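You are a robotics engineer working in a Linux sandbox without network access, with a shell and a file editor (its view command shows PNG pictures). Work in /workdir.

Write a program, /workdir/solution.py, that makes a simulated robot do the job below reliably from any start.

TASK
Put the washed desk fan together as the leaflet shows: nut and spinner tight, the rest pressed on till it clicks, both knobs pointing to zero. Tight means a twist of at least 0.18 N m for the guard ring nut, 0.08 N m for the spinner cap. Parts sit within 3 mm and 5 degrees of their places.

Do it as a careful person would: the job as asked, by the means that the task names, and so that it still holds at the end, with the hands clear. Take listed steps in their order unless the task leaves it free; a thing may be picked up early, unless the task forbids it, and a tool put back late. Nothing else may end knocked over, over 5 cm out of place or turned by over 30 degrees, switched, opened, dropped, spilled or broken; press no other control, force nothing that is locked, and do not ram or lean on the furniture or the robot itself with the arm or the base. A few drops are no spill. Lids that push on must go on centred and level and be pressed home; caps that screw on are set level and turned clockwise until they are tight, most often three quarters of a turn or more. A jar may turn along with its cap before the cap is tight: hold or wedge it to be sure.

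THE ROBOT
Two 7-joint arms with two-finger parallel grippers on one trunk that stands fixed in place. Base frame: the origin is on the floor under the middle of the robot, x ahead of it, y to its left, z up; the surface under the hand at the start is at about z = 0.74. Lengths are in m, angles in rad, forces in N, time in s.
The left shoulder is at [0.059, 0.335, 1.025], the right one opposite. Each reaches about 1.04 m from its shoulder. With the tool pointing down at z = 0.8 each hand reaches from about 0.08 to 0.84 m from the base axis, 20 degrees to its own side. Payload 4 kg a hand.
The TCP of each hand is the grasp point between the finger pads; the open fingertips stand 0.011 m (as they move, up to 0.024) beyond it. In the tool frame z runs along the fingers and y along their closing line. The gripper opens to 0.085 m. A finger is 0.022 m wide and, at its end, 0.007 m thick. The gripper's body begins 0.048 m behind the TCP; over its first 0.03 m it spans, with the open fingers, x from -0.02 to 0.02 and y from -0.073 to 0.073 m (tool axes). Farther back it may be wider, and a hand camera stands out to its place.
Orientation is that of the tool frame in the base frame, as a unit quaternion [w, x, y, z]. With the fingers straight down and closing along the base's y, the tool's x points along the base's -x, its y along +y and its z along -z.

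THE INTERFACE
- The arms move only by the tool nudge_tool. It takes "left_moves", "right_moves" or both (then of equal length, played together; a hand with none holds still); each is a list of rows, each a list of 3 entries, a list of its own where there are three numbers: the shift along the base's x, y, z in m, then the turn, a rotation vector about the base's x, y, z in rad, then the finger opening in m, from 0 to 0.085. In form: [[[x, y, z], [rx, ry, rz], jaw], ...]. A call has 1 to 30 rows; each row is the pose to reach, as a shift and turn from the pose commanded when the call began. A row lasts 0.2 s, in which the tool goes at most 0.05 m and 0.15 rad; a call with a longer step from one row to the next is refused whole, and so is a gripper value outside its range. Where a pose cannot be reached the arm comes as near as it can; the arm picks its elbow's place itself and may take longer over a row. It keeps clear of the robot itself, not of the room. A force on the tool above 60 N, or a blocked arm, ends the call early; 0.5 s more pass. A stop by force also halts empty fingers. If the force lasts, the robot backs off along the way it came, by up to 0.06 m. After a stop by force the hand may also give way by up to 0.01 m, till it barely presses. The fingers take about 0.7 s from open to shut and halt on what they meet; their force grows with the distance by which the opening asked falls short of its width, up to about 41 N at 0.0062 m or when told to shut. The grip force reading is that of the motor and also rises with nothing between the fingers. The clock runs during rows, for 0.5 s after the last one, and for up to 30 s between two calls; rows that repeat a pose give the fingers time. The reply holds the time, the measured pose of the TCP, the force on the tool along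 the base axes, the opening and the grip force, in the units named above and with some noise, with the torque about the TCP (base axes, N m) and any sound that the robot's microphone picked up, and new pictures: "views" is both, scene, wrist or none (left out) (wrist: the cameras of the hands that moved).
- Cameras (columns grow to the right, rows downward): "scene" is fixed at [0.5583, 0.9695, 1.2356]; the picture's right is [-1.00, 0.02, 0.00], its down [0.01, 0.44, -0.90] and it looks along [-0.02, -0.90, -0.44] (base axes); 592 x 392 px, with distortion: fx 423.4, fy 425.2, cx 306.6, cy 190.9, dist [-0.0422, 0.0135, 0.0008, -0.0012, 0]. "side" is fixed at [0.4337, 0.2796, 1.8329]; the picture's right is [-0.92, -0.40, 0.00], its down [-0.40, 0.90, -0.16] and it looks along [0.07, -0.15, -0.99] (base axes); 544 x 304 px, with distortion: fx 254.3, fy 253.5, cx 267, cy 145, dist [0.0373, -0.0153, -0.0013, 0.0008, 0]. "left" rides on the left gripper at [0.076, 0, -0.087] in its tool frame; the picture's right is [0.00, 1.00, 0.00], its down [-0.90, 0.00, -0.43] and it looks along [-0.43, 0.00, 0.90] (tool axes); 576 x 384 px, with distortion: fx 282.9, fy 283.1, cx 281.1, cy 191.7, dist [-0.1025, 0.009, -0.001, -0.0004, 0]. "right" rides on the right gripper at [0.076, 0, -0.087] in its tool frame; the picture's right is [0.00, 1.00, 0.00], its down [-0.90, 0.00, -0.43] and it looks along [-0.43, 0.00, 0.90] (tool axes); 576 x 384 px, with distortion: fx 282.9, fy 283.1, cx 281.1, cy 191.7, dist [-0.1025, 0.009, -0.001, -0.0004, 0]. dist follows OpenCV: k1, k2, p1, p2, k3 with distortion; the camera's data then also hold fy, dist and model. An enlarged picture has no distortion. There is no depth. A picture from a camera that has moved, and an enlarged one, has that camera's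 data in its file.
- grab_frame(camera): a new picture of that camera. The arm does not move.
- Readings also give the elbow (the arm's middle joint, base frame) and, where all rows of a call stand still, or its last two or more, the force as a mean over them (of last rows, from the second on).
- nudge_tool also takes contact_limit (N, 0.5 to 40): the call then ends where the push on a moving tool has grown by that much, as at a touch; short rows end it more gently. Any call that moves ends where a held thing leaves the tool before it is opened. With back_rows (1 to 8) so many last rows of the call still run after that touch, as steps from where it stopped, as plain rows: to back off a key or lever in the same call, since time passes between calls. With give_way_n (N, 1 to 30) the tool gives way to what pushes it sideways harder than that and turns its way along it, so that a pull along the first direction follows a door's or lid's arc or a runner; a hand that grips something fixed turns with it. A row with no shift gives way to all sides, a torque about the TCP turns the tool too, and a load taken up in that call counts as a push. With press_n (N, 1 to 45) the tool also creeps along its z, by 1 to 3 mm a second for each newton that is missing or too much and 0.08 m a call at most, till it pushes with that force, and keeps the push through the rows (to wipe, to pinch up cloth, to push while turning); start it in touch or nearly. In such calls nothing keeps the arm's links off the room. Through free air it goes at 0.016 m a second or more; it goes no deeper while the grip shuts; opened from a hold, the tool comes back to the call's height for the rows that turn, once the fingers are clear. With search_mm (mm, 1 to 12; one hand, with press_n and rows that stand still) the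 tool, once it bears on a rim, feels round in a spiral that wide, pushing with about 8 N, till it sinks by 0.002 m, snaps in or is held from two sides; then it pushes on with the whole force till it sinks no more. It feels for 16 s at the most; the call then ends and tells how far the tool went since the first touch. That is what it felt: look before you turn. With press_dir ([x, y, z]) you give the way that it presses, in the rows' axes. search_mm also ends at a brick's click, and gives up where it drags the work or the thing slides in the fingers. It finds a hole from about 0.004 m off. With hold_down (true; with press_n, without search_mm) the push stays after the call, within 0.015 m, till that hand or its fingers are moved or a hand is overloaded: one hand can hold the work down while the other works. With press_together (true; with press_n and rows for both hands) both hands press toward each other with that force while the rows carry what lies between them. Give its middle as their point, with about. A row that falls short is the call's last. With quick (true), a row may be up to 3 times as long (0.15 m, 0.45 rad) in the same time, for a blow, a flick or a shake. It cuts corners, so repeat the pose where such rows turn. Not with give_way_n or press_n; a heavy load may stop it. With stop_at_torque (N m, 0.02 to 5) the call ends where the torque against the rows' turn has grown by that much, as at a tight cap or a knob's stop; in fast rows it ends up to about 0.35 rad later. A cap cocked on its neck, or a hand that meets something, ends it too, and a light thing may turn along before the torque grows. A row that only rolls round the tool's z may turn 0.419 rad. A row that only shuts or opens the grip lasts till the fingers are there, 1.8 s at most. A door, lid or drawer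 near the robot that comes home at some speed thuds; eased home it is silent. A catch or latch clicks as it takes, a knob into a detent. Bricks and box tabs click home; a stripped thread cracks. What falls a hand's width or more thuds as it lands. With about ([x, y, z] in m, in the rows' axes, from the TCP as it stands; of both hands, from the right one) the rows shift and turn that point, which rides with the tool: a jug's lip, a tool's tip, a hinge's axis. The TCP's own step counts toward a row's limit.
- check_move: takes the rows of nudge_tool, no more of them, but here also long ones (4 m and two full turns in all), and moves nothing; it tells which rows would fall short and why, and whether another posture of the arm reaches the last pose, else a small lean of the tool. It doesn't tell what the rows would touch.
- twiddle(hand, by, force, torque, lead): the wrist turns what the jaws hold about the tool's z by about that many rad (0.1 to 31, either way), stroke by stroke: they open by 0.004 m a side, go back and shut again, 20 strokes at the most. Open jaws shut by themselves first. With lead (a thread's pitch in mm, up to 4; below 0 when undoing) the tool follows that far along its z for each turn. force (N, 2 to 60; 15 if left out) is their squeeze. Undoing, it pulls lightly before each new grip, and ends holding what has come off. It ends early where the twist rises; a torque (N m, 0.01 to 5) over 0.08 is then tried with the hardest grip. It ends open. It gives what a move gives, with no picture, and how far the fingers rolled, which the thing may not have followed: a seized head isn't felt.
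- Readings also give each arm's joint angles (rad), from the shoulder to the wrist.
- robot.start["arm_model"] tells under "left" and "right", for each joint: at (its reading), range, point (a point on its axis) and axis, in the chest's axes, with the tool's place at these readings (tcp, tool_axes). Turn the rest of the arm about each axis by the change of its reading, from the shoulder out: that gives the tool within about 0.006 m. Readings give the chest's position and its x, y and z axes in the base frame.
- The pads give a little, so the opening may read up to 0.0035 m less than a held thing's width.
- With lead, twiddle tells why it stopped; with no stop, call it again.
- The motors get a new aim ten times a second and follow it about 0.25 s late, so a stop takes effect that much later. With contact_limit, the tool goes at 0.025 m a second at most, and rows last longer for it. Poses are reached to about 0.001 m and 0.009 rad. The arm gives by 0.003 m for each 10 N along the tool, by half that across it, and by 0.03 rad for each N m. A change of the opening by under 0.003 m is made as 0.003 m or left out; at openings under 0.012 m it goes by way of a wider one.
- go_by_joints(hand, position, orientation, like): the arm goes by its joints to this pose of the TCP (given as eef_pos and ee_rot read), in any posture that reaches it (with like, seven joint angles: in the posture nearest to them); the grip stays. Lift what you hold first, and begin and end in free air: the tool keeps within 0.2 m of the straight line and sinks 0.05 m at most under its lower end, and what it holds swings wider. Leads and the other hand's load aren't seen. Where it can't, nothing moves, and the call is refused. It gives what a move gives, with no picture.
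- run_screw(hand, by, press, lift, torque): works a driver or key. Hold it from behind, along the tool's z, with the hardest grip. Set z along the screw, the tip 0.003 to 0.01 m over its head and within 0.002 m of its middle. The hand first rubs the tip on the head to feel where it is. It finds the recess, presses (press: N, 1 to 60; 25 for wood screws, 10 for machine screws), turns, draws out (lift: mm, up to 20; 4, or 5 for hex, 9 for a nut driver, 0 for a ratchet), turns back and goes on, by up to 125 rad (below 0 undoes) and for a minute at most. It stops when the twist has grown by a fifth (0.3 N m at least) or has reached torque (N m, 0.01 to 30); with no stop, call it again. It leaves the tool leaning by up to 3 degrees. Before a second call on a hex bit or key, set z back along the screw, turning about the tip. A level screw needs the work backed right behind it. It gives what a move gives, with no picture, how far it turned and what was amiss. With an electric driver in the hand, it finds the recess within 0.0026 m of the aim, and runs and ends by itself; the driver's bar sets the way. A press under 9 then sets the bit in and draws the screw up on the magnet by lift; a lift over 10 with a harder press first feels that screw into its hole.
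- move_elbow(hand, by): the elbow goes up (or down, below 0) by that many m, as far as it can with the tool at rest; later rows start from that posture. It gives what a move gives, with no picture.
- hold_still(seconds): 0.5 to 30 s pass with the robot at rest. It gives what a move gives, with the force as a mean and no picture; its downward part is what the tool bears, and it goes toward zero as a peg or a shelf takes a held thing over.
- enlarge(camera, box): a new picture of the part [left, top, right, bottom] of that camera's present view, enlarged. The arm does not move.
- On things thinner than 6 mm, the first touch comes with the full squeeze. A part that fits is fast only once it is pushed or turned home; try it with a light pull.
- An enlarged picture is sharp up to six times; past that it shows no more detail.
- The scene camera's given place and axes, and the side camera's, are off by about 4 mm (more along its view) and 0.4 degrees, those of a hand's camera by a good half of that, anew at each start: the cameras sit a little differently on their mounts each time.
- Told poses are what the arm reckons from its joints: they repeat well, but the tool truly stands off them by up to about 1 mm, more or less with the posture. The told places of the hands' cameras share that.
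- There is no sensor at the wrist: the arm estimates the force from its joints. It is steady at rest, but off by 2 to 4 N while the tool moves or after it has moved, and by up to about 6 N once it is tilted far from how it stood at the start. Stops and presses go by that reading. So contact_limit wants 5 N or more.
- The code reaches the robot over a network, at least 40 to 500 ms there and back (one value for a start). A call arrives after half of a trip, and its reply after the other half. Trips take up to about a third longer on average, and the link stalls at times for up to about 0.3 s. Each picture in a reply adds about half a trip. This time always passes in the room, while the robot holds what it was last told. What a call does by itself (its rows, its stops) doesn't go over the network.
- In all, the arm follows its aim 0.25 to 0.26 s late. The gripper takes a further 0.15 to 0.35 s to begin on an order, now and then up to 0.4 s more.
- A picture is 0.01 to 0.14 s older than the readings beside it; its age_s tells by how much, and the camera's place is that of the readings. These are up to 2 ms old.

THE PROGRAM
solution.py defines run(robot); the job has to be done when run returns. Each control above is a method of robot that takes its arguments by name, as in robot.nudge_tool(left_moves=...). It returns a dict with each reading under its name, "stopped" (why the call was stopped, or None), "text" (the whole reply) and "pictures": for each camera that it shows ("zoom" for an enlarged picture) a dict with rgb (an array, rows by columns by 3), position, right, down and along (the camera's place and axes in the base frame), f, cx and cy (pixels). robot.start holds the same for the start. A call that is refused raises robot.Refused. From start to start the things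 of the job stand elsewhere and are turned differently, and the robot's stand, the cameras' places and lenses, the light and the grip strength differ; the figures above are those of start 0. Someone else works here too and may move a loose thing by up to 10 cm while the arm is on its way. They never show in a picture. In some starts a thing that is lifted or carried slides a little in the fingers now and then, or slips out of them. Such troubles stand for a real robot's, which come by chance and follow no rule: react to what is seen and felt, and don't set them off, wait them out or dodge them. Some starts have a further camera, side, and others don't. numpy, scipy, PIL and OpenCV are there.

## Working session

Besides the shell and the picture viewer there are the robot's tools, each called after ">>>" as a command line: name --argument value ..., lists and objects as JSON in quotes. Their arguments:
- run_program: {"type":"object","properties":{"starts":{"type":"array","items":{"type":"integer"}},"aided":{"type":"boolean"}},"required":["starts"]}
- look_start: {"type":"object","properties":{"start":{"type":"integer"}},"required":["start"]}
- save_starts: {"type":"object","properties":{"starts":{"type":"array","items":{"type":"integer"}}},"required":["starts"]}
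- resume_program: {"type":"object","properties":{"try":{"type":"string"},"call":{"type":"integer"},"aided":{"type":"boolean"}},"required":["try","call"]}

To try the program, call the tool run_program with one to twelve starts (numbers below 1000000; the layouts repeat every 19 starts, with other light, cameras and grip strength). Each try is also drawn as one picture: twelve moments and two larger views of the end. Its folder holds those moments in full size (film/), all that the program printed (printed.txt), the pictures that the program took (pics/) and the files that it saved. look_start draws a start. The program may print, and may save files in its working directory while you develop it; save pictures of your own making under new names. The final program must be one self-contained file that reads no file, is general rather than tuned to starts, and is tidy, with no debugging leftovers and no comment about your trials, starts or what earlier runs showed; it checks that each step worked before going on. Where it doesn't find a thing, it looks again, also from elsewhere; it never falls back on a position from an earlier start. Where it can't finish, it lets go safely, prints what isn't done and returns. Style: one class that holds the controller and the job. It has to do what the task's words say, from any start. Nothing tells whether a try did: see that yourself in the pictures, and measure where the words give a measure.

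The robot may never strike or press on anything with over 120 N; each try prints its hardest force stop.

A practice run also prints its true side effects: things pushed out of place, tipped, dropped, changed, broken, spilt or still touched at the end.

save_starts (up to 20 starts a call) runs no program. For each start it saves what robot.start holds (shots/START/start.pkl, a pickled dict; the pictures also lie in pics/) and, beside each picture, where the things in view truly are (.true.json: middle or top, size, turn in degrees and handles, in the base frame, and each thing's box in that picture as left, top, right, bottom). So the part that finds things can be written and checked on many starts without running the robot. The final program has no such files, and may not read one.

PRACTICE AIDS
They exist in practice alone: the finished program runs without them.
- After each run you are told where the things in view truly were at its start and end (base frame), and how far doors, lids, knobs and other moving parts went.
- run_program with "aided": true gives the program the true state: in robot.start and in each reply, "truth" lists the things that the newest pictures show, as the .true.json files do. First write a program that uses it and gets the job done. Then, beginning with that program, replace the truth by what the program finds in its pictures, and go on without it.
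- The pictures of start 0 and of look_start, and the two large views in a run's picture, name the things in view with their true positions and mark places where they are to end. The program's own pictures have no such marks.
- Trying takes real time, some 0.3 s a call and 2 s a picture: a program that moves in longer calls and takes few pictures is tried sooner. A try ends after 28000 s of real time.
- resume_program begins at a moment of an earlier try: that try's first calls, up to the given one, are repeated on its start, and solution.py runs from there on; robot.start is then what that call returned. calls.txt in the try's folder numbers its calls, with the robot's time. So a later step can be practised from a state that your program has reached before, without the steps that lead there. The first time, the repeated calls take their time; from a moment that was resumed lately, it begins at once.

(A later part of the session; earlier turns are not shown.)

>>> run_program --starts '[103,104,105,106,107,108,109,110,111,112]'

```text
start 103: the program ran to its end; ended at 1065 s after 476 calls; force stops 0; side effects: none; picture: runs/046_start103/film.png
truly, at the start (base frame, m): desk fan base middle [0.541, 0.031, 0.835], turned -94.0 degrees; rear fan guard middle [0.558, 0.387, 0.762], turned 91.0 degrees; fan rotor middle [0.455, -0.18, 0.758], turned -163.0 degrees; speed knob middle [0.41, 0.406, 0.752], turned 47.0 degrees; timer knob middle [0.509, 0.278, 0.752], turned -85.0 degrees; guard ring nut middle [0.593, 0.243, 0.751], turned 11.0 degrees; spinner cap middle [0.418, -0.296, 0.752], turned -93.0 degrees; front fan guard middle [0.591, -0.267, 0.771], turned -93.0 degrees; hub cover middle [0.414, 0.231, 0.753], turned 87.0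 degrees; fan drying tray middle [0.522, 0.33, 0.745], turned -90.0 degrees; fan drying tray middle [0.532, -0.232, 0.745], turned -93.0 degrees; desk fan leaflet middle [0.867, 0.187, 0.873], turned -111.0 degrees
truly, at the end (base frame, m): desk fan base middle [0.543, 0.033, 0.835], turned -99.0 degrees; rear fan guard middle [0.573, 0.028, 0.888], turned 44.0 degrees; fan rotor middle [0.572, 0.028, 0.906], turned -149.0 degrees; speed knob middle [0.486, 0.082, 0.779], turned -99.0 degrees; timer knob middle [0.473, 0.003, 0.779], turned -100.0 degrees; guard ring nut middle [0.572, 0.028, 0.88], turned 9.0 degrees; spinner cap middle [0.572, 0.028, 0.928], turned -60.0 degrees; front fan guard middle [0.573, 0.028, 0.928], turned -65.0 degrees; hub cover middle [0.573, 0.028, 0.957], turned 73.0 degrees; fan drying tray middle [0.522, 0.33, 0.745], turned -90.0 degrees; green toddler t-shirt middle [0.55, 0.619, 0.762], its own corners (two of the hem, then the upper outer ends) [[0.595, 0.563, 0.756], [0.564, 0.566, 0.741], [0.579, 0.623, 0.741], [0.446, 0.566, 0.741]], the middle of its top edge [0.534, 0.654, 0.744], 23% lying open; fan drying tray middle [0.532, -0.232, 0.745], turned -93.0 degrees
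Trouble: the fingers did not close on the speed knob.
The fan is assembled.

start 104: the program ran to its end; ended at 981 s after 477 calls; force stops 0; side effects: none; picture: runs/046_start104/film.png
truly, at the start (base frame, m): desk fan base middle [0.515, -0.078, 0.835], turned -73.0 degrees; rear fan guard middle [0.537, 0.267, 0.762], turned 178.0 degrees; fan rotor middle [0.396, -0.295, 0.758], turned -161.0 degrees; speed knob middle [0.385, 0.314, 0.752], turned -67.0 degrees; timer knob middle [0.561, 0.155, 0.752], turned 91.0 degrees; guard ring nut middle [0.465, 0.075, 0.747], turned 50.0 degrees; spinner cap middle [0.359, -0.454, 0.752], turned -58.0 degrees; front fan guard middle [0.535, -0.378, 0.771], turned -91.0 degrees; hub cover middle [0.349, 0.136, 0.753], turned -178.0 degrees; fan drying tray middle [0.475, -0.345, 0.745], turned -91.0 degrees; fan drying tray middle [0.473, 0.236, 0.745], turned -92.0 degrees
truly, at the end (base frame, m): desk fan base middle [0.516, -0.078, 0.835], turned -74.0 degrees; rear fan guard middle [0.544, -0.071, 0.888], turned 149.0 degrees; fan rotor middle [0.544, -0.07, 0.906], turned -128.0 degrees; speed knob middle [0.443, -0.058, 0.779], turned -75.0 degrees; timer knob middle [0.465, -0.134, 0.779], turned -75.0 degrees; guard ring nut middle [0.544, -0.07, 0.88], turned 109.0 degrees; spinner cap middle [0.544, -0.07, 0.928], turned 56.0 degrees; front fan guard middle [0.544, -0.071, 0.928], turned -59.0 degrees; hub cover middle [0.544, -0.071, 0.957], turned -179.0 degrees; green toddler t-shirt middle [0.5, 0.519, 0.762], its own corners (two of the hem, then the upper outer ends) [[0.545, 0.463, 0.756], [0.513, 0.466, 0.741], [0.528, 0.523, 0.741], [0.396, 0.466, 0.741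]], the middle of its top edge [0.484, 0.554, 0.744], 23% lying open; fan drying tray middle [0.475, -0.345, 0.745], turned -91.0 degrees; fan drying tray middle [0.473, 0.236, 0.745], turned -92.0 degrees
Trouble: the fingers did not close on the speed knob.
The fan is assembled.

start 105: the program ran to its end; ended at 1025 s after 475 calls; force stops 0; side effects: none; picture: runs/046_start105/film.png
truly, at the start (base frame, m): desk fan base middle [0.601, 0.031, 0.835], turned 91.0 degrees; rear fan guard middle [0.632, 0.368, 0.762], turned 178.0 degrees; fan rotor middle [0.494, -0.207, 0.758], turned -164.0 degrees; speed knob middle [0.516, 0.418, 0.752], turned -67.0 degrees; timer knob middle [0.512, 0.25, 0.752], turned 73.0 degrees; guard ring nut middle [0.53, 0.165, 0.747], turned 178.0 degrees; spinner cap middle [0.494, -0.35, 0.752], turned -145.0 degrees; front fan guard middle [0.63, -0.294, 0.771], turned -94.0 degrees; hub cover middle [0.45, 0.307, 0.753], turned -9.0 degrees; fan drying tray middle [0.571, -0.259, 0.745], turned -94.0 degrees; fan drying tray middle [0.568, 0.338, 0.745], turned -92.0 degrees
truly, at the end (base frame, m): desk fan base middle [0.601, 0.031, 0.835], turned 89.0 degrees; rear fan guard middle [0.571, 0.031, 0.888], turned 146.0 degrees; fan rotor middle [0.57, 0.032, 0.906], turned -150.0 degrees; speed knob middle [0.664, -0.01, 0.779], turned 90.0 degrees; timer knob middle [0.665, 0.07, 0.779], turned 89.0 degrees; guard ring nut middle [0.571, 0.032, 0.88], turned 59.0 degrees; spinner cap middle [0.571, 0.032, 0.928], turned -156.0 degrees; front fan guard middle [0.571, 0.031, 0.928], turned -65.0 degrees; hub cover middle [0.571, 0.031, 0.957], turned -38.0 degrees; fan drying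 tray middle [0.568, 0.338, 0.745], turned -92.0 degrees; green toddler t-shirt middle [0.6, 0.619, 0.762], its own corners (two of the hem, then the upper outer ends) [[0.645, 0.563, 0.756], [0.614, 0.566, 0.741], [0.629, 0.623, 0.741], [0.496, 0.566, 0.741]], the middle of its top edge [0.584, 0.654, 0.744], 23% lying open; fan drying tray middle [0.571, -0.259, 0.745], turned -94.0 degrees
The fan is assembled.

start 106: the program ran to its end; ended at 1232 s after 535 calls; force stops 0; side effects: none; picture: runs/046_start106/film.png
truly, at the start (base frame, m): desk fan base middle [0.586, -0.024, 0.835], turned -90.0 degrees; rear fan guard middle [0.592, 0.248, 0.762], turned 174.0 degrees; fan rotor middle [0.481, -0.266, 0.758], turned 178.0 degrees; speed knob middle [0.389, 0.246, 0.752], turned 101.0 degrees; timer knob middle [0.513, 0.133, 0.752], turned 139.0 degrees; guard ring nut middle [0.603, 0.111, 0.751], turned -26.0 degrees; spinner cap middle [0.427, -0.397, 0.752], turned 155.0 degrees; front fan guard middle [0.583, -0.391, 0.771], turned -112.0 degrees; hub cover middle [0.391, 0.129, 0.753], turned -17.0 degrees; fan drying tray middle [0.526, 0.222, 0.745], turned -96.0 degrees; fan drying tray middle [0.538, -0.34, 0.745], turned -112.0 degrees; green toddler t-shirt middle [0.549, 0.52, 0.762], its own corners (two of the hem, then the upper outer ends) [[0.595, 0.464, 0.756], [0.563, 0.467, 0.741], [0.578, 0.523, 0.741], [0.446, 0.466, 0.741]], the middle of its top edge [0.534, 0.554, 0.744], 23% lying open; desk fan leaflet middle [0.878, 0.024, 0.873], turned -93.0 degrees
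truly, at the end (base frame, m): desk fan base middle [0.588, -0.023, 0.835], turned -92.0 degrees; rear fan guard middle [0.617, -0.025, 0.888], turned 121.0 degrees; fan rotor middle [0.617, -0.024, 0.906], turned -169.0 degrees; speed knob middle [0.525, 0.019, 0.779], turned -92.0 degrees; timer knob middle [0.522, -0.061, 0.779], turned -90.0 degrees; guard ring nut middle [0.618, -0.024, 0.88], turned 122.0 degrees; spinner cap middle [0.618, -0.024, 0.928], turned -158.0 degrees; front fan guard middle [0.617, -0.025, 0.928], turned -81.0 degrees; hub cover middle [0.617, -0.025, 0.957], turned -18.0 degrees; green toddler t-shirt middle [0.549, 0.52, 0.762], its own corners (two of the hem, then the upper outer ends) [[0.595, 0.464, 0.756], [0.563, 0.467, 0.741], [0.578, 0.523, 0.741], [0.446, 0.466, 0.741]], the middle of its top edge [0.534, 0.554, 0.744], 23% lying open; fan drying tray middle [0.538, -0.34, 0.745], turned -112.0 degrees; fan drying tray middle [0.526, 0.221, 0.745], turned -96.0 degrees
Trouble: the rear guard slipped out of the fingers.
Trouble: the front guard slipped out of the fingers.
The fan is assembled.

start 107: the program ran to its end; ended at 925 s after 445 calls; force stops 0; side effects: none; picture: runs/046_start107/film.png
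truly, at the start (base frame, m): desk fan base middle [0.581, 0.07, 0.835], turned -108.0 degrees; rear fan guard middle [0.585, 0.363, 0.762], turned -180.0 degrees; fan rotor middle [0.445, -0.151, 0.758], turned -170.0 degrees; speed knob middle [0.418, 0.224, 0.752], turned -104.0 degrees; timer knob middle [0.471, 0.254, 0.752], turned 147.0 degrees; guard ring nut middle [0.638, 0.229, 0.751], turned -87.0 degrees; spinner cap middle [0.395, -0.262, 0.752], turned -100.0 degrees; front fan guard middle [0.57, -0.253, 0.771], turned -100.0 degrees; hub cover middle [0.385, 0.313, 0.753], turned 144.0 degrees; fan drying tray middle [0.522, 0.33, 0.745], turned -90.0 degrees; fan drying tray middle [0.515, -0.212, 0.745], turned -100.0 degrees; green toddler t-shirt middle [0.549, 0.62, 0.762], its own corners (two of the hem, then the upper outer ends) [[0.595, 0.564, 0.756], [0.563, 0.567, 0.741], [0.578, 0.623, 0.741], [0.446, 0.566, 0.741]], the middle of its top edge [0.534, 0.654, 0.744], 23% lying open
truly, at the end (base frame, m): desk fan base middle [0.584, 0.068, 0.835], turned -109.0 degrees; rear fan guard middle [0.612, 0.059, 0.888], turned 151.0 degrees; fan rotor middle [0.612, 0.058, 0.906], turned -156.0 degrees; speed knob middle [0.537, 0.127, 0.779], turned -109.0 degrees; timer knob middle [0.51, 0.051, 0.779], turned -109.0 degrees; guard ring nut middle [0.612, 0.058, 0.88], turned 149.0 degrees; spinner cap middle [0.612, 0.058, 0.928], turned -154.0 degrees; front fan guard middle [0.612, 0.059, 0.928], turned -70.0 degrees; hub cover middle [0.612, 0.059, 0.957], turned 115.0 degrees; fan drying tray middle [0.522, 0.33, 0.745], turned -90.0 degrees; green toddler t-shirt middle [0.549, 0.62, 0.762], its own corners (two of the hem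, then the upper outer ends) [[0.595, 0.564, 0.756], [0.563, 0.567, 0.741], [0.578, 0.623, 0.741], [0.446, 0.566, 0.741]], the middle of its top edge [0.534, 0.654, 0.744], 23% lying open; fan drying tray middle [0.515, -0.212, 0.745], turned -100.0 degrees
The fan is assembled.

start 108: the program ran to its end; ended at 1101 s after 479 calls; force stops 0; side effects: none; picture: runs/046_start108/film.png
truly, at the start (base frame, m): desk fan base middle [0.658, -0.016, 0.835], turned -90.0 degrees; rear fan guard middle [0.675, 0.326, 0.762], turned -33.0 degrees; fan rotor middle [0.537, -0.263, 0.758], turned -151.0 degrees; speed knob middle [0.51, 0.371, 0.752], turned -114.0 degrees; timer knob middle [0.577, 0.179, 0.752], turned -111.0 degrees; guard ring nut middle [0.622, 0.118, 0.747], turned 95.0 degrees; spinner cap middle [0.507, -0.405, 0.752], turned 156.0 degrees; front fan guard middle [0.689, -0.319, 0.771], turned -81.0 degrees; hub cover middle [0.507, 0.21, 0.753], turned -90.0 degrees; fan drying tray middle [0.624, -0.298, 0.745], turned -81.0 degrees; fan drying tray middle [0.622, 0.28, 0.745], turned -90.0 degrees
truly, at the end (base frame, m): desk fan base middle [0.6, -0.025, 0.835], turned -91.0 degrees; rear fan guard middle [0.63, -0.026, 0.888], turned -35.0 degrees; fan rotor middle [0.63, -0.026, 0.906], turned -133.0 degrees; speed knob middle [0.537, 0.016, 0.779], turned -89.0 degrees; timer knob middle [0.535, -0.064, 0.779], turned -91.0 degrees; guard ring nut middle [0.63, -0.026, 0.88], turned -36.0 degrees; spinner cap middle [0.63, -0.026, 0.928], turned -170.0 degrees; front fan guard middle [0.63, -0.026, 0.928], turned -53.0 degrees; hub cover middle [0.63, -0.026, 0.957], turned -105.0 degrees;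 green toddler t-shirt middle [0.65, 0.569, 0.762], its own corners (two of the hem, then the upper outer ends) [[0.695, 0.513, 0.756], [0.664, 0.516, 0.741], [0.678, 0.573, 0.741], [0.546, 0.516, 0.741]], the middle of its top edge [0.634, 0.604, 0.744], 23% lying open; fan drying tray middle [0.624, -0.298, 0.745], turned -81.0 degrees; fan drying tray middle [0.622, 0.28, 0.745], turned -90.0 degrees
The fan is assembled.

start 109: the program ran to its end; ended at 1019 s after 486 calls; force stops 0; side effects: none; picture: runs/046_start109/film.png
truly, at the start (base frame, m): desk fan base middle [0.657, 0.071, 0.835], turned 87.0 degrees; rear fan guard middle [0.688, 0.421, 0.762], turned 178.0 degrees; fan rotor middle [0.552, -0.127, 0.758], turned -170.0 degrees; speed knob middle [0.512, 0.468, 0.752], turned 128.0 degrees; timer knob middle [0.558, 0.222, 0.748], turned 95.0 degrees; guard ring nut middle [0.552, 0.356, 0.751], turned 95.0 degrees; spinner cap middle [0.533, -0.269, 0.752], turned -178.0 degrees; front fan guard middle [0.677, -0.229, 0.771], turned -100.0 degrees; hub cover middle [0.488, 0.288, 0.753], turned 8.0 degrees; fan drying tray middle [0.624, 0.39, 0.745], turned -92.0 degrees; fan drying tray middle [0.622, -0.188, 0.745], turned -100.0 degrees
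truly, at the end (base frame, m): desk fan base middle [0.612, 0.07, 0.835], turned 84.0 degrees; rear fan guard middle [0.583, 0.073, 0.888], turned 147.0 degrees; fan rotor middle [0.582, 0.074, 0.906], turned -158.0 degrees; speed knob middle [0.671, 0.023, 0.779], turned 84.0 degrees; timer knob middle [0.68, 0.103, 0.779], turned 84.0 degrees; guard ring nut middle [0.582, 0.074, 0.88], turned 63.0 degrees; spinner cap middle [0.582, 0.074, 0.928], turned 170.0 degrees; front fan guard middle [0.583, 0.073, 0.928], turned -71.0 degrees; hub cover middle [0.583, 0.073, 0.957], turned -6.0 degrees; fan drying tray middle [0.624, 0.39, 0.745], turned -92.0 degrees; green toddler t-shirt middle [0.65, 0.669, 0.762], its own corners (two of the hem, then the upper outer ends) [[0.695, 0.613, 0.756], [0.664, 0.616, 0.741], [0.679, 0.673, 0.741], [0.546, 0.616, 0.741]], the middle of its top edge [0.634, 0.704, 0.744], 23% lying open
The fan is assembled.

start 110: the program ran to its end; ended at 1008 s after 472 calls; force stops 0; side effects: none; picture: runs/046_start110/film.png
truly, at the start (base frame, m): desk fan base middle [0.711, 0.096, 0.835], turned 170.0 degrees; rear fan guard middle [0.689, 0.393, 0.762], turned -180.0 degrees; fan rotor middle [0.551, -0.124, 0.758], turned -163.0 degrees; speed knob middle [0.557, 0.46, 0.752], turned -102.0 degrees; timer knob middle [0.654, 0.253, 0.752], turned 154.0 degrees; guard ring nut middle [0.531, 0.362, 0.751], turned 26.0 degrees; spinner cap middle [0.516, -0.24, 0.752], turned -93.0 degrees; front fan guard middle [0.688, -0.209, 0.771], turned -93.0 degrees; hub cover middle [0.512, 0.289, 0.753], turned -90.0 degrees; fan drying tray middle [0.626, 0.359, 0.745], turned -90.0 degrees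; fan drying tray middle [0.629, -0.175, 0.745], turned -93.0 degrees
truly, at the end (base frame, m): desk fan base middle [0.623, 0.081, 0.835], turned 164.0 degrees; rear fan guard middle [0.615, 0.052, 0.888], turned 148.0 degrees; fan rotor middle [0.615, 0.052, 0.906], turned -151.0 degrees; speed knob middle [0.679, 0.132, 0.779], turned 165.0 degrees; timer knob middle [0.602, 0.154, 0.779], turned 164.0 degrees; guard ring nut middle [0.615, 0.052, 0.88], turned -31.0 degrees; spinner cap middle [0.615, 0.052, 0.928], turned -63.0 degrees; front fan guard middle [0.615, 0.052, 0.928], turned -64.0 degrees; hub cover middle [0.615, 0.052, 0.957], turned -103.0 degrees; fan drying tray middle [0.626, 0.359, 0.745], turned -90.0 degrees; green toddler t-shirt middle [0.65, 0.669, 0.762], its own corners (two of the hem, then the upper outer ends) [[0.695, 0.613, 0.756], [0.664, 0.616, 0.741], [0.679, 0.673, 0.741], [0.546, 0.616, 0.741]], the middle of its top edge [0.634, 0.704, 0.744], 23% lying open
The fan is assembled.

start 111: the program ran to its end; ended at 1030 s after 486 calls; force stops 0; side effects: none; picture: runs/046_start111/film.png
truly, at the start (base frame, m): desk fan base middle [0.542, 0.13, 0.835], turned 91.0 degrees; rear fan guard middle [0.533, 0.472, 0.762], turned -176.0 degrees; fan rotor middle [0.379, -0.11, 0.758], turned -156.0 degrees; speed knob middle [0.338, 0.469, 0.752], turned -164.0 degrees; timer knob middle [0.507, 0.336, 0.752], turned 135.0 degrees; guard ring nut middle [0.487, 0.258, 0.747], turned -109.0 degrees; spinner cap middle [0.516, -0.065, 0.752], turned -35.0 degrees; front fan guard middle [0.525, -0.18, 0.771], turned -86.0 degrees; hub cover middle [0.362, 0.384, 0.753], turned 88.0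 degrees; fan drying tray middle [0.462, -0.153, 0.745], turned -86.0 degrees; fan drying tray middle [0.472, 0.434, 0.745], turned -86.0 degrees
truly, at the end (base frame, m): desk fan base middle [0.542, 0.13, 0.835], turned 90.0 degrees; rear fan guard middle [0.512, 0.13, 0.888], turned 138.0 degrees; fan rotor middle [0.512, 0.131, 0.906], turned -142.0 degrees; speed knob middle [0.606, 0.09, 0.779], turned 88.0 degrees; timer knob middle [0.606, 0.17, 0.779], turned 90.0 degrees; guard ring nut middle [0.512, 0.13, 0.88], turned 155.0 degrees; spinner cap middle [0.512, 0.13, 0.928], turned 24.0 degrees; front fan guard middle [0.512, 0.13, 0.928], turned -58.0 degrees; hub cover middle [0.512, 0.13, 0.957], turned 59.0 degrees; fan drying tray middle [0.472, 0.434, 0.745], turned -86.0 degrees; green toddler t-shirt middle [0.5, 0.719, 0.762], its own corners (two of the hem, then the upper outer ends) [[0.546, 0.663, 0.756], [0.514, 0.666, 0.741], [0.529, 0.723, 0.741], [0.396, 0.666, 0.741]], the middle of its top edge [0.484, 0.754, 0.744], 23% lying open
Trouble: the fingers did not close on the spinner.
The fan is assembled.

start 112: the program ran to its end; ended at 954 s after 454 calls; force stops 0; side effects: none; picture: runs/046_start112/film.png
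truly, at the start (base frame, m): desk fan base middle [0.607, -0.022, 0.835], turned -88.0 degrees; rear fan guard middle [0.637, 0.326, 0.762], turned 178.0 degrees; fan rotor middle [0.5, -0.257, 0.758], turned -166.0 degrees; speed knob middle [0.464, 0.384, 0.752], turned -166.0 degrees; timer knob middle [0.634, 0.125, 0.748], turned -166.0 degrees; guard ring nut middle [0.574, 0.204, 0.751], turned -89.0 degrees; spinner cap middle [0.449, -0.407, 0.752], turned -20.0 degrees; front fan guard middle [0.632, -0.352, 0.771], turned -96.0 degrees; hub cover middle [0.454, 0.318, 0.753], turned -98.0 degrees; fan drying tray middle [0.572, 0.296, 0.745], turned -92.0 degrees; fan drying tray middle [0.574, -0.314, 0.745], turned -96.0 degrees; desk fan leaflet middle [0.913, 0.087, 0.873], turned -98.0 degrees
truly, at the end (base frame, m): desk fan base middle [0.607, -0.022, 0.835], turned -91.0 degrees; rear fan guard middle [0.637, -0.022, 0.888], turned 175.0 degrees; fan rotor middle [0.637, -0.023, 0.906], turned -152.0 degrees; speed knob middle [0.544, 0.019, 0.779], turned -91.0 degrees; timer knob middle [0.543, -0.061, 0.779], turned -91.0 degrees; guard ring nut middle [0.637, -0.022, 0.88], turned 12.0 degrees; spinner cap middle [0.637, -0.022, 0.928], turned 100.0 degrees; front fan guard middle [0.637, -0.022, 0.928], turned -68.0 degrees; hub cover middle [0.637, -0.022, 0.957], turned -127.0 degrees; green toddler t-shirt middle [0.6, 0.569, 0.762], its own corners (two of the hem, then the upper outer ends) [[0.645, 0.513, 0.756], [0.614, 0.516, 0.741], [0.628, 0.573, 0.741], [0.496, 0.516, 0.741]], the middle of its top edge [0.584, 0.604, 0.744], 23% lying open; fan drying tray middle [0.574, -0.314, 0.745], turned -96.0 degrees; fan drying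 tray middle [0.572, 0.296, 0.745], turned -92.0 degrees
truly, parts that move: red gift box right inner wall turns from 90 (shut) to 0 (open) degrees: 0 at the start, 0 to 0 on the way, 0 at the end; red gift box front wall turns from 90 (shut) to 0 (open) degrees: 0 at the start, 0 to 0 on the way, 0 at the end; red gift box right front ear turns from 90 (shut) to 0 (open) degrees: -0 at the start, -0 to -0 on the way, -0 at the end
The fan is assembled.
```

```bash
cd /workdir && cmp solution.py dev/final_v3.py && echo same && ls runs | tail -12 && grep -nE 'open\(|pickle|truth|sleep' solution.py
```

```text
same
045_start6
045_start9
046_start103
046_start104
046_start105
046_start106
046_start107
046_start108
046_start109
046_start110
046_start111
046_start112
```

View /workdir/runs/046_start106/film.png

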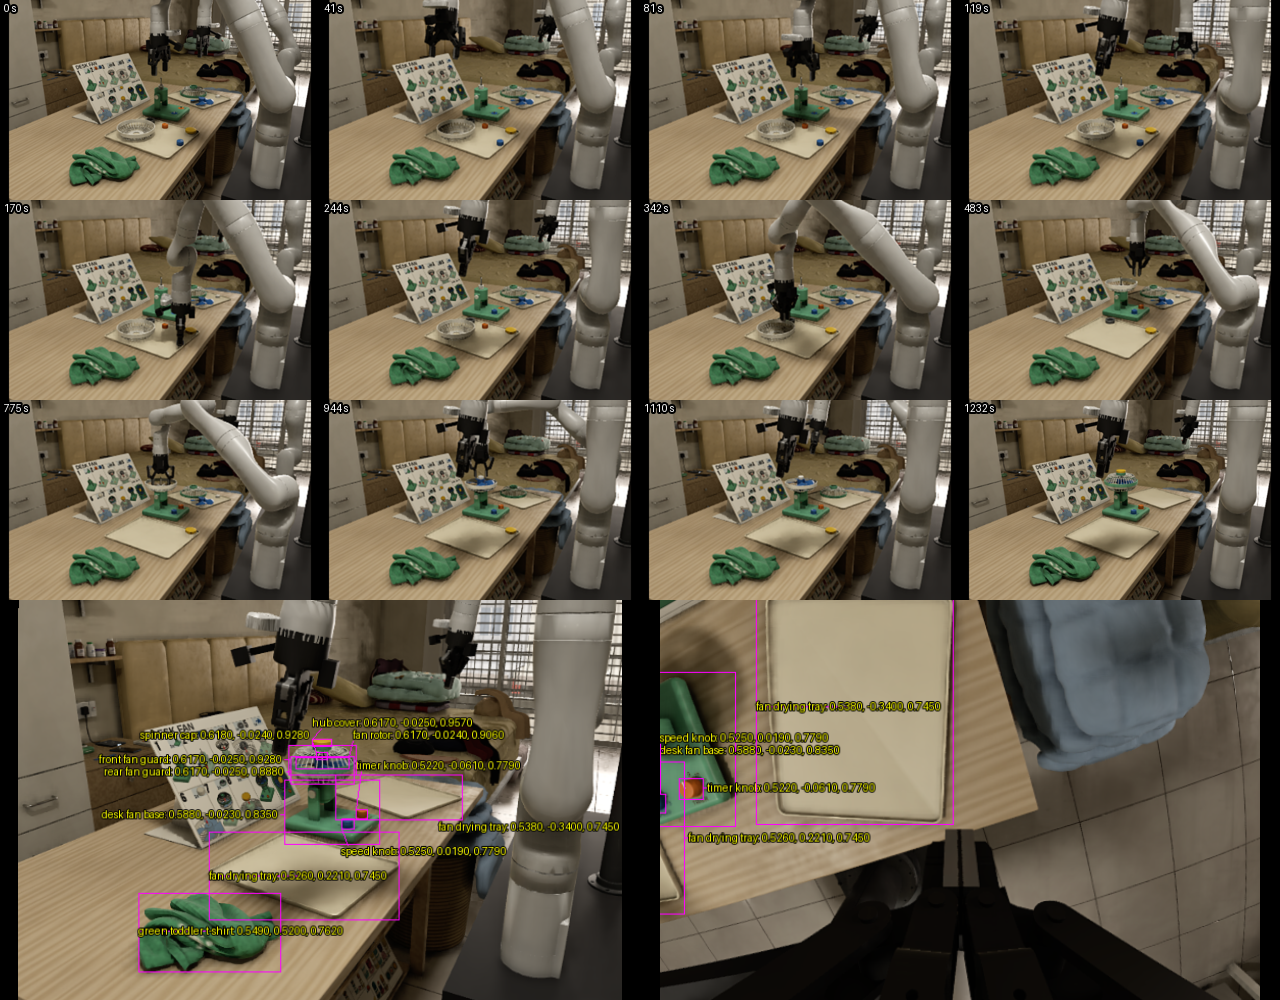

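>>> run_program --starts '[113,114,115,116,117,118,119,120,121,122]'

```text
start 113: the program ran to its end; ended at 1045 s after 498 calls; force stops 0; side effects: none; picture: runs/047_start113/film.png
truly, at the start (base frame, m): desk fan base middle [0.701, 0.132, 0.835], turned -105.0 degrees; rear fan guard middle [0.685, 0.383, 0.762], turned 150.0 degrees; fan rotor middle [0.57, -0.118, 0.758], turned -172.0 degrees; speed knob middle [0.532, 0.455, 0.752], turned -65.0 degrees; timer knob middle [0.542, 0.218, 0.748], turned 170.0 degrees; guard ring nut middle [0.536, 0.395, 0.751], turned -98.0 degrees; spinner cap middle [0.49, -0.254, 0.752], turned 88.0 degrees; front fan guard middle [0.691, -0.225, 0.771], turned -102.0 degrees; hub cover middle [0.507, 0.31, 0.753], turned -90.0 degrees; fan drying tray middle [0.638, -0.181, 0.745], turned -102.0 degrees; fan drying tray middle [0.622, 0.38, 0.745], turned -90.0 degrees
truly, at the end (base frame, m): desk fan base middle [0.601, 0.06, 0.835], turned -105.0 degrees; rear fan guard middle [0.629, 0.052, 0.888], turned 119.0 degrees; fan rotor middle [0.63, 0.052, 0.906], turned -158.0 degrees; speed knob middle [0.549, 0.115, 0.779], turned -104.0 degrees; timer knob middle [0.529, 0.038, 0.779], turned -104.0 degrees; guard ring nut middle [0.63, 0.052, 0.88], turned -141.0 degrees; spinner cap middle [0.63, 0.052, 0.928], turned 120.0 degrees; front fan guard middle [0.629, 0.052, 0.928], turned -71.0 degrees; hub cover middle [0.629, 0.052, 0.957], turned -119.0 degrees; fan drying tray middle [0.622, 0.38, 0.745], turned -90.0 degrees; green toddler t-shirt middle [0.65, 0.669, 0.762], its own corners (two of the hem, then the upper outer ends) [[0.695, 0.613, 0.756], [0.664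, 0.616, 0.741], [0.679, 0.673, 0.741], [0.546, 0.616, 0.741]], the middle of its top edge [0.634, 0.704, 0.744], 23% lying open
truly, parts that move: red gift box right front ear turns from 90 (shut) to 0 (open) degrees: -0 at the start, -0 to -0 on the way, -0 at the end; red gift box right inner wall turns from 90 (shut) to 0 (open) degrees: 0 at the start, 0 to 0 on the way, 0 at the end
Trouble: the fingers did not close on the ring nut.
The fan is assembled.

start 114: the program ran to its end; ended at 1009 s after 473 calls; force stops 0; side effects: none; picture: runs/047_start114/film.png
truly, at the start (base frame, m): desk fan base middle [0.715, 0.055, 0.835], turned 89.0 degrees; rear fan guard middle [0.686, 0.425, 0.762], turned 179.0 degrees; fan rotor middle [0.544, -0.148, 0.758], turned -164.0 degrees; speed knob middle [0.524, 0.495, 0.752], turned -175.0 degrees; timer knob middle [0.532, 0.399, 0.752], turned -126.0 degrees; guard ring nut middle [0.702, 0.297, 0.751], turned -143.0 degrees; spinner cap middle [0.548, -0.276, 0.752], turned -27.0 degrees; front fan guard middle [0.68, -0.236, 0.771], turned -94.0 degrees; hub cover middle [0.507, 0.324, 0.753], turned -91.0 degrees; fan drying tray middle [0.621, -0.201, 0.745], turned -94.0 degrees; fan drying tray middle [0.622, 0.393, 0.745], turned -91.0 degrees
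truly, at the end (base frame, m): desk fan base middle [0.613, 0.065, 0.835], turned 88.0 degrees; rear fan guard middle [0.584, 0.066, 0.888], turned 150.0 degrees; fan rotor middle [0.583, 0.066, 0.906], turned -150.0 degrees; speed knob middle [0.675, 0.022, 0.779], turned 88.0 degrees; timer knob middle [0.679, 0.102, 0.779], turned 87.0 degrees; guard ring nut middle [0.583, 0.066, 0.88], turned -112.0 degrees; spinner cap middle [0.583, 0.066, 0.928], turned 7.0 degrees; front fan guard middle [0.584, 0.066, 0.928], turned -69.0 degrees; hub cover middle [0.584, 0.066, 0.957], turned -119.0 degrees; fan drying tray middle [0.622, 0.393, 0.745], turned -91.0 degrees; green toddler t-shirt middle [0.65, 0.669, 0.762], its own corners (two of the hem, then the upper outer ends) [[0.695, 0.613, 0.756], [0.664, 0.616, 0.741], [0.679, 0.673, 0.741], [0.546, 0.616, 0.741]], the middle of its top edge [0.634, 0.704, 0.744], 23% lying open
The fan is assembled.

start 115: the program ran to its end; ended at 1097 s after 490 calls; force stops 0; side effects: none; picture: runs/047_start115/film.png
truly, at the start (base frame, m): desk fan base middle [0.543, 0.161, 0.835], turned -168.0 degrees; rear fan guard middle [0.585, 0.463, 0.762], turned 180.0 degrees; fan rotor middle [0.443, -0.09, 0.758], turned -156.0 degrees; speed knob middle [0.467, 0.539, 0.752], turned -16.0 degrees; timer knob middle [0.425, 0.357, 0.752], turned -171.0 degrees; guard ring nut middle [0.553, 0.333, 0.751], turned -89.0 degrees; spinner cap middle [0.417, -0.229, 0.752], turned 51.0 degrees; front fan guard middle [0.589, -0.157, 0.771], turned -86.0 degrees; hub cover middle [0.389, 0.515, 0.753], turned 94.0 degrees; fan drying tray middle [0.522, 0.43, 0.745], turned -90.0 degrees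; green toddler t-shirt middle [0.55, 0.719, 0.762], its own corners (two of the hem, then the upper outer ends) [[0.596, 0.663, 0.756], [0.564, 0.666, 0.741], [0.579, 0.723, 0.741], [0.446, 0.666, 0.741]], the middle of its top edge [0.534, 0.754, 0.744], 23% lying open; fan drying tray middle [0.526, -0.131, 0.745], turned -86.0 degrees
truly, at the end (base frame, m): desk fan base middle [0.544, 0.16, 0.835], turned -168.0 degrees; rear fan guard middle [0.549, 0.131, 0.888], turned 138.0 degrees; fan rotor middle [0.55, 0.131, 0.906], turned -141.0 degrees; speed knob middle [0.57, 0.231, 0.779], turned -169.0 degrees; timer knob middle [0.492, 0.215, 0.779], turned -168.0 degrees; guard ring nut middle [0.55, 0.131, 0.88], turned 156.0 degrees; spinner cap middle [0.55, 0.131, 0.928], turned 97.0 degrees; front fan guard middle [0.549, 0.131, 0.928], turned -57.0 degrees; hub cover middle [0.549, 0.131, 0.957], turned 37.0 degrees; fan drying tray middle [0.522, 0.43, 0.745], turned -90.0 degrees; green toddler t-shirt middle [0.55, 0.719, 0.762], its own corners (two of the hem, then the upper outer ends) [[0.596, 0.663, 0.756], [0.564, 0.666, 0.741], [0.579, 0.723, 0.741], [0.446, 0.666, 0.741]], the middle of its top edge [0.534, 0.754, 0.744], 23% lying open
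truly, parts that move: red gift box front wall turns from 90 (shut) to 0 (open) degrees: 0 at the start, 0 to 0 on the way, 0 at the end
Trouble: the fingers did not close on the timer knob.
The fan is assembled.

start 116: the program ran to its end; ended at 1233 s after 497 calls; force stops 0; side effects: none; picture: runs/047_start116/film.png
truly, at the start (base frame, m): desk fan base middle [0.725, 0.142, 0.835], turned -111.0 degrees; rear fan guard middle [0.735, 0.466, 0.762], turned -178.0 degrees; fan rotor middle [0.583, -0.118, 0.758], turned -160.0 degrees; speed knob middle [0.608, 0.498, 0.752], turned -80.0 degrees; timer knob middle [0.614, 0.35, 0.752], turned -11.0 degrees; guard ring nut middle [0.75, 0.332, 0.751], turned -60.0 degrees; spinner cap middle [0.552, -0.27, 0.752], turned 116.0 degrees; front fan guard middle [0.724, -0.198, 0.771], turned -90.0 degrees; hub cover middle [0.539, 0.321, 0.753], turned 97.0 degrees; fan drying tray middle [0.673, 0.431, 0.745], turned -88.0 degrees; fan drying tray middle [0.663, -0.167, 0.745], turned -90.0 degrees
truly, at the end (base frame, m): desk fan base middle [0.608, 0.081, 0.835], turned -112.0 degrees; rear fan guard middle [0.635, 0.07, 0.888], turned 138.0 degrees; fan rotor middle [0.636, 0.07, 0.906], turned -147.0 degrees; speed knob middle [0.564, 0.142, 0.779], turned -112.0 degrees; timer knob middle [0.534, 0.068, 0.779], turned -113.0 degrees; guard ring nut middle [0.636, 0.07, 0.88], turned -13.0 degrees; spinner cap middle [0.636, 0.07, 0.928], turned 94.0 degrees; front fan guard middle [0.635, 0.07, 0.928], turned -62.0 degrees; hub cover middle [0.635, 0.07, 0.957], turned 70.0 degrees; fan drying tray middle [0.673, 0.431, 0.745], turned -88.0 degrees
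The fan is assembled.

start 117: the program ran to its end; ended at 1000 s after 485 calls; force stops 0; side effects: none; picture: runs/047_start117/film.png
truly, at the start (base frame, m): desk fan base middle [0.673, 0.01, 0.835], turned 103.0 degrees; rear fan guard middle [0.687, 0.293, 0.762], turned 179.0 degrees; fan rotor middle [0.545, -0.24, 0.758], turned -170.0 degrees; speed knob middle [0.491, 0.247, 0.752], turned 87.0 degrees; timer knob middle [0.687, 0.158, 0.752], turned 155.0 degrees; guard ring nut middle [0.577, 0.187, 0.751], turned -91.0 degrees; spinner cap middle [0.527, -0.387, 0.752], turned 139.0 degrees; front fan guard middle [0.671, -0.342, 0.771], turned -100.0 degrees; hub cover middle [0.507, 0.193, 0.753], turned -91.0 degrees; fan drying tray middle [0.623, 0.261, 0.745], turned -91.0 degrees; fan drying tray middle [0.616, -0.301, 0.745], turned -100.0 degrees
truly, at the end (base frame, m): desk fan base middle [0.582, 0.007, 0.835], turned 100.0 degrees; rear fan guard middle [0.552, 0.002, 0.888], turned 145.0 degrees; fan rotor middle [0.552, 0.002, 0.906], turned -142.0 degrees; speed knob middle [0.652, -0.022, 0.779], turned 99.0 degrees; timer knob middle [0.638, 0.057, 0.779], turned 99.0 degrees; guard ring nut middle [0.552, 0.002, 0.88], turned -118.0 degrees; spinner cap middle [0.552, 0.002, 0.928], turned 128.0 degrees; front fan guard middle [0.552, 0.002, 0.928], turned -73.0 degrees; hub cover middle [0.552, 0.002, 0.957], turned -107.0 degrees; green toddler t-shirt middle [0.65, 0.569, 0.762], its own corners (two of the hem, then the upper outer ends) [[0.695, 0.513, 0.756], [0.664, 0.516, 0.741], [0.678, 0.573, 0.741], [0.546, 0.516, 0.741]], the middle of its top edge [0.634, 0.604, 0.744], 23%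 lying open; fan drying tray middle [0.616, -0.301, 0.745], turned -100.0 degrees; fan drying tray middle [0.623, 0.261, 0.745], turned -91.0 degrees
The fan is assembled.

start 118: the program ran to its end; ended at 961 s after 460 calls; force stops 0; side effects: none; picture: runs/047_start118/film.png
truly, at the start (base frame, m): desk fan base middle [0.604, 0.082, 0.835], turned -89.0 degrees; rear fan guard middle [0.633, 0.422, 0.762], turned -178.0 degrees; fan rotor middle [0.503, -0.154, 0.758], turned -162.0 degrees; speed knob middle [0.438, 0.372, 0.752], turned -2.0 degrees; timer knob middle [0.548, 0.216, 0.748], turned 87.0 degrees; guard ring nut middle [0.529, 0.31, 0.751], turned -88.0 degrees; spinner cap middle [0.473, -0.313, 0.752], turned -108.0 degrees; front fan guard middle [0.642, -0.236, 0.771], turned -92.0 degrees; hub cover middle [0.509, 0.484, 0.753], turned 105.0 degrees; fan drying tray middle [0.582, -0.204, 0.745], turned -92.0 degrees; fan drying tray middle [0.571, 0.386, 0.745], turned -88.0 degrees
truly, at the end (base frame, m): desk fan base middle [0.606, 0.082, 0.835], turned -90.0 degrees; rear fan guard middle [0.636, 0.081, 0.888], turned 153.0 degrees; fan rotor middle [0.636, 0.082, 0.906], turned -148.0 degrees; speed knob middle [0.542, 0.122, 0.779], turned -90.0 degrees; timer knob middle [0.542, 0.042, 0.779], turned -90.0 degrees; guard ring nut middle [0.636, 0.082, 0.88], turned -115.0 degrees; spinner cap middle [0.636, 0.082, 0.928], turned -162.0 degrees; front fan guard middle [0.636, 0.081, 0.928], turned -63.0 degrees; hub cover middle [0.636, 0.081, 0.957], turned 62.0 degrees; fan drying tray middle [0.571, 0.386, 0.745], turned -88.0 degrees; green toddler t-shirt middle [0.599, 0.67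, 0.762], its own corners (two of the hem, then the upper outer ends) [[0.645, 0.614, 0.756], [0.613, 0.617, 0.741], [0.628, 0.673, 0.741], [0.496, 0.616, 0.741]], the middle of its top edge [0.584, 0.704, 0.744], 23% lying open; fan drying tray middle [0.582, -0.204, 0.745], turned -92.0 degrees
The fan is assembled.

start 119: the program ran to its end; ended at 1032 s after 470 calls; force stops 0; side effects: none; picture: runs/047_start119/film.png
truly, at the start (base frame, m): desk fan base middle [0.588, -0.043, 0.835], turned -84.0 degrees; rear fan guard middle [0.635, 0.313, 0.762], turned 180.0 degrees; fan rotor middle [0.496, -0.23, 0.758], turned -160.0 degrees; speed knob middle [0.503, 0.375, 0.752], turned -111.0 degrees; timer knob middle [0.671, 0.09, 0.748], turned 91.0 degrees; guard ring nut middle [0.554, 0.187, 0.751], turned -137.0 degrees; spinner cap middle [0.443, -0.389, 0.752], turned -174.0 degrees; front fan guard middle [0.638, -0.308, 0.771], turned -90.0 degrees; hub cover middle [0.457, 0.21, 0.753], turned -90.0 degrees; fan drying tray middle [0.572, 0.28, 0.745], turned -90.0 degrees; fan drying tray middle [0.577, -0.277, 0.745], turned -90.0 degrees
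truly, at the end (base frame, m): desk fan base middle [0.589, -0.042, 0.835], turned -84.0 degrees; rear fan guard middle [0.618, -0.039, 0.888], turned 123.0 degrees; fan rotor middle [0.618, -0.039, 0.906], turned -145.0 degrees; speed knob middle [0.521, -0.009, 0.779], turned -84.0 degrees; timer knob middle [0.529, -0.089, 0.779], turned -84.0 degrees; guard ring nut middle [0.619, -0.039, 0.88], turned -117.0 degrees; spinner cap middle [0.619, -0.039, 0.928], turned -126.0 degrees; front fan guard middle [0.618, -0.039, 0.928], turned -61.0 degrees; hub cover middle [0.618, -0.039, 0.957], turned -105.0 degrees; green toddler t-shirt middle [0.6, 0.569, 0.762], its own corners (two of the hem, then the upper outer ends) [[0.645, 0.513, 0.756], [0.614, 0.516, 0.741], [0.628, 0.573, 0.741], [0.496, 0.516, 0.741]], the middle of its top edge [0.584, 0.604, 0.744], 23% lying open; fan drying tray middle [0.572, 0.28, 0.745], turned -90.0 degrees; fan drying tray middle [0.577, -0.277, 0.745], turned -90.0 degrees
truly, parts that move: red gift box right front ear turns from 90 (shut) to 0 (open) degrees: -0 at the start, -0 to -0 on the way, -0 at the end; red gift box front wall turns from 90 (shut) to 0 (open) degrees: 0 at the start, 0 to 0 on the way, 0 at the end
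Trouble: the fingers did not close on the timer knob.
The fan is assembled.

start 120: the program ran to its end; ended at 1198 s after 485 calls; force stops 0; side effects: none; picture: runs/047_start120/film.png
truly, at the start (base frame, m): desk fan base middle [0.586, 0.151, 0.835], turned 100.0 degrees; rear fan guard middle [0.59, 0.453, 0.762], turned -179.0 degrees; fan rotor middle [0.434, -0.098, 0.758], turned -158.0 degrees; speed knob middle [0.406, 0.524, 0.752], turned -163.0 degrees; timer knob middle [0.566, 0.309, 0.752], turned 169.0 degrees; guard ring nut middle [0.483, 0.343, 0.751], turned -89.0 degrees; spinner cap middle [0.647, -0.033, 0.752], turned -89.0 degrees; front fan guard middle [0.577, -0.172, 0.771], turned -88.0 degrees; hub cover middle [0.396, 0.34, 0.753], turned -100.0 degrees; fan drying tray middle [0.515, -0.143, 0.745], turned -88.0 degrees; fan drying tray middle [0.527, 0.419, 0.745], turned -89.0 degrees; green toddler t-shirt middle [0.549, 0.72, 0.762], its own corners (two of the hem, then the upper outer ends) [[0.595, 0.664, 0.756], [0.563, 0.667, 0.741], [0.578, 0.723, 0.741], [0.446, 0.666, 0.741]], the middle of its top edge [0.534, 0.754, 0.744], 23% lying open
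truly, at the end (base frame, m): desk fan base middle [0.58, 0.147, 0.835], turned 90.0 degrees; rear fan guard middle [0.55, 0.146, 0.888], turned 143.0 degrees; fan rotor middle [0.55, 0.146, 0.906], turned -150.0 degrees; speed knob middle [0.644, 0.107, 0.779], turned 92.0 degrees; timer knob middle [0.644, 0.187, 0.779], turned 90.0 degrees; guard ring nut middle [0.55, 0.147, 0.88], turned -140.0 degrees; spinner cap middle [0.55, 0.147, 0.928], turned -118.0 degrees; front fan guard middle [0.55, 0.146, 0.928], turned -64.0 degrees; hub cover middle [0.55, 0.146, 0.957], turned -127.0 degrees; fan drying tray middle [0.527, 0.419, 0.745], turned -89.0 degrees; green toddler t-shirt middle [0.549, 0.72, 0.762], its own corners (two of the hem, then the upper outer ends) [[0.595, 0.664, 0.756], [0.563, 0.667, 0.741], [0.578, 0.723, 0.741], [0.446, 0.666, 0.741]], the middle of its top edge [0.534, 0.754, 0.744], 23% lying open
Trouble: the fingers did not close on the spinner.
The fan is assembled.

start 121: the program ran to its end; ended at 1074 s after 490 calls; force stops 0; side effects: none; picture: runs/047_start121/film.png
truly, at the start (base frame, m): desk fan base middle [0.646, -0.004, 0.835], turned 39.0 degrees; rear fan guard middle [0.637, 0.351, 0.762], turned 177.0 degrees; fan rotor middle [0.493, -0.255, 0.758], turned -156.0 degrees; speed knob middle [0.481, 0.396, 0.752], turned -151.0 degrees; timer knob middle [0.599, 0.213, 0.752], turned 152.0 degrees; guard ring nut middle [0.531, 0.219, 0.751], turned -89.0 degrees; spinner cap middle [0.471, -0.374, 0.752], turned -86.0 degrees; front fan guard middle [0.639, -0.324, 0.771], turned -86.0 degrees; hub cover middle [0.438, 0.291, 0.753], turned 94.0 degrees; fan drying tray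 middle [0.576, -0.297, 0.745], turned -86.0 degrees; fan drying tray middle [0.575, 0.294, 0.745], turned -89.0 degrees
truly, at the end (base frame, m): desk fan base middle [0.585, 0.016, 0.835], turned 35.0 degrees; rear fan guard middle [0.567, 0.04, 0.888], turned 145.0 degrees; fan rotor middle [0.568, 0.04, 0.906], turned -124.0 degrees; speed knob middle [0.588, -0.059, 0.779], turned 33.0 degrees; timer knob middle [0.654, -0.014, 0.779], turned 34.0 degrees; guard ring nut middle [0.568, 0.041, 0.88], turned -110.0 degrees; spinner cap middle [0.568, 0.041, 0.928], turned -31.0 degrees; front fan guard middle [0.567, 0.04, 0.928], turned -58.0 degrees; hub cover middle [0.567, 0.04, 0.957], turned 65.0 degrees; green toddler t-shirt middle [0.599, 0.57, 0.762], its own corners (two of the hem, then the upper outer ends) [[0.645, 0.514, 0.756], [0.613, 0.517, 0.741], [0.628, 0.573, 0.741], [0.496, 0.516, 0.741]], the middle of its top edge [0.584, 0.604, 0.744], 23% lying open; fan drying tray middle [0.576, -0.297, 0.745], turned -86.0 degrees; fan drying tray middle [0.575, 0.294, 0.745], turned -89.0 degrees
The fan is assembled.

start 122: the program ran to its end; ended at 962 s after 451 calls; force stops 0; side effects: none; picture: runs/047_start122/film.png
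truly, at the start (base frame, m): desk fan base middle [0.541, 0.031, 0.835], turned -94.0 degrees; rear fan guard middle [0.558, 0.387, 0.762], turned 91.0 degrees; fan rotor middle [0.455, -0.18, 0.758], turned -163.0 degrees; speed knob middle [0.41, 0.406, 0.752], turned 47.0 degrees; timer knob middle [0.509, 0.278, 0.752], turned -85.0 degrees; guard ring nut middle [0.593, 0.243, 0.751], turned 11.0 degrees; spinner cap middle [0.418, -0.296, 0.752], turned -93.0 degrees; front fan guard middle [0.591, -0.267, 0.771], turned -93.0 degrees; hub cover middle [0.414, 0.231, 0.753], turned 87.0 degrees; fan drying tray middle [0.522, 0.33, 0.745], turned -90.0 degrees; fan drying tray middle [0.532, -0.232, 0.745], turned -93.0 degrees
truly, at the end (base frame, m): desk fan base middle [0.546, 0.031, 0.835], turned -98.0 degrees; rear fan guard middle [0.575, 0.027, 0.888], turned 45.0 degrees; fan rotor middle [0.576, 0.027, 0.906], turned -151.0 degrees; speed knob middle [0.488, 0.08, 0.779], turned -99.0 degrees; timer knob middle [0.477, 0.001, 0.779], turned -99.0 degrees; guard ring nut middle [0.576, 0.027, 0.88], turned 20.0 degrees; spinner cap middle [0.576, 0.027, 0.928], turned -62.0 degrees; front fan guard middle [0.575, 0.027, 0.928], turned -65.0 degrees; hub cover middle [0.575, 0.027, 0.957], turned 72.0 degrees; fan drying tray middle [0.522, 0.33, 0.745], turned -90.0 degrees; green toddler t-shirt middle [0.55, 0.619, 0.762], its own corners (two of the hem, then the upper outer ends) [[0.595, 0.563, 0.756], [0.564, 0.566, 0.741], [0.579, 0.623, 0.741], [0.446, 0.566, 0.741]], the middle of its top edge [0.534, 0.654, 0.744], 23% lying open; fan drying tray middle [0.532, -0.232, 0.745], turned -93.0 degrees
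The fan is assembled.
```

```bash
cd /workdir && ls runs/047_start120 && grep -n twiddle runs/047_start120/calls.txt | cut -c1-220; echo; grep -n twiddle runs/047_start118/calls.txt | cut -c1-220; cmp solution.py dev/final_v3.py && echo same
```

```text
calls.txt
film
film.png
pics
printed.txt
solution.py
244:244 520.6 s twiddle
253:253 587.2 s twiddle
262:262 653.7 s twiddle
271:271 701.2 s twiddle
378:378 944.7 s twiddle
387:387 1003.6 s twiddle

246:246 440.9 s twiddle
255:255 504.2 s twiddle
264:264 568.4 s twiddle
273:273 603.5 s twiddle
359:359 773.9 s twiddle
368:368 829.3 s twiddle
same
```

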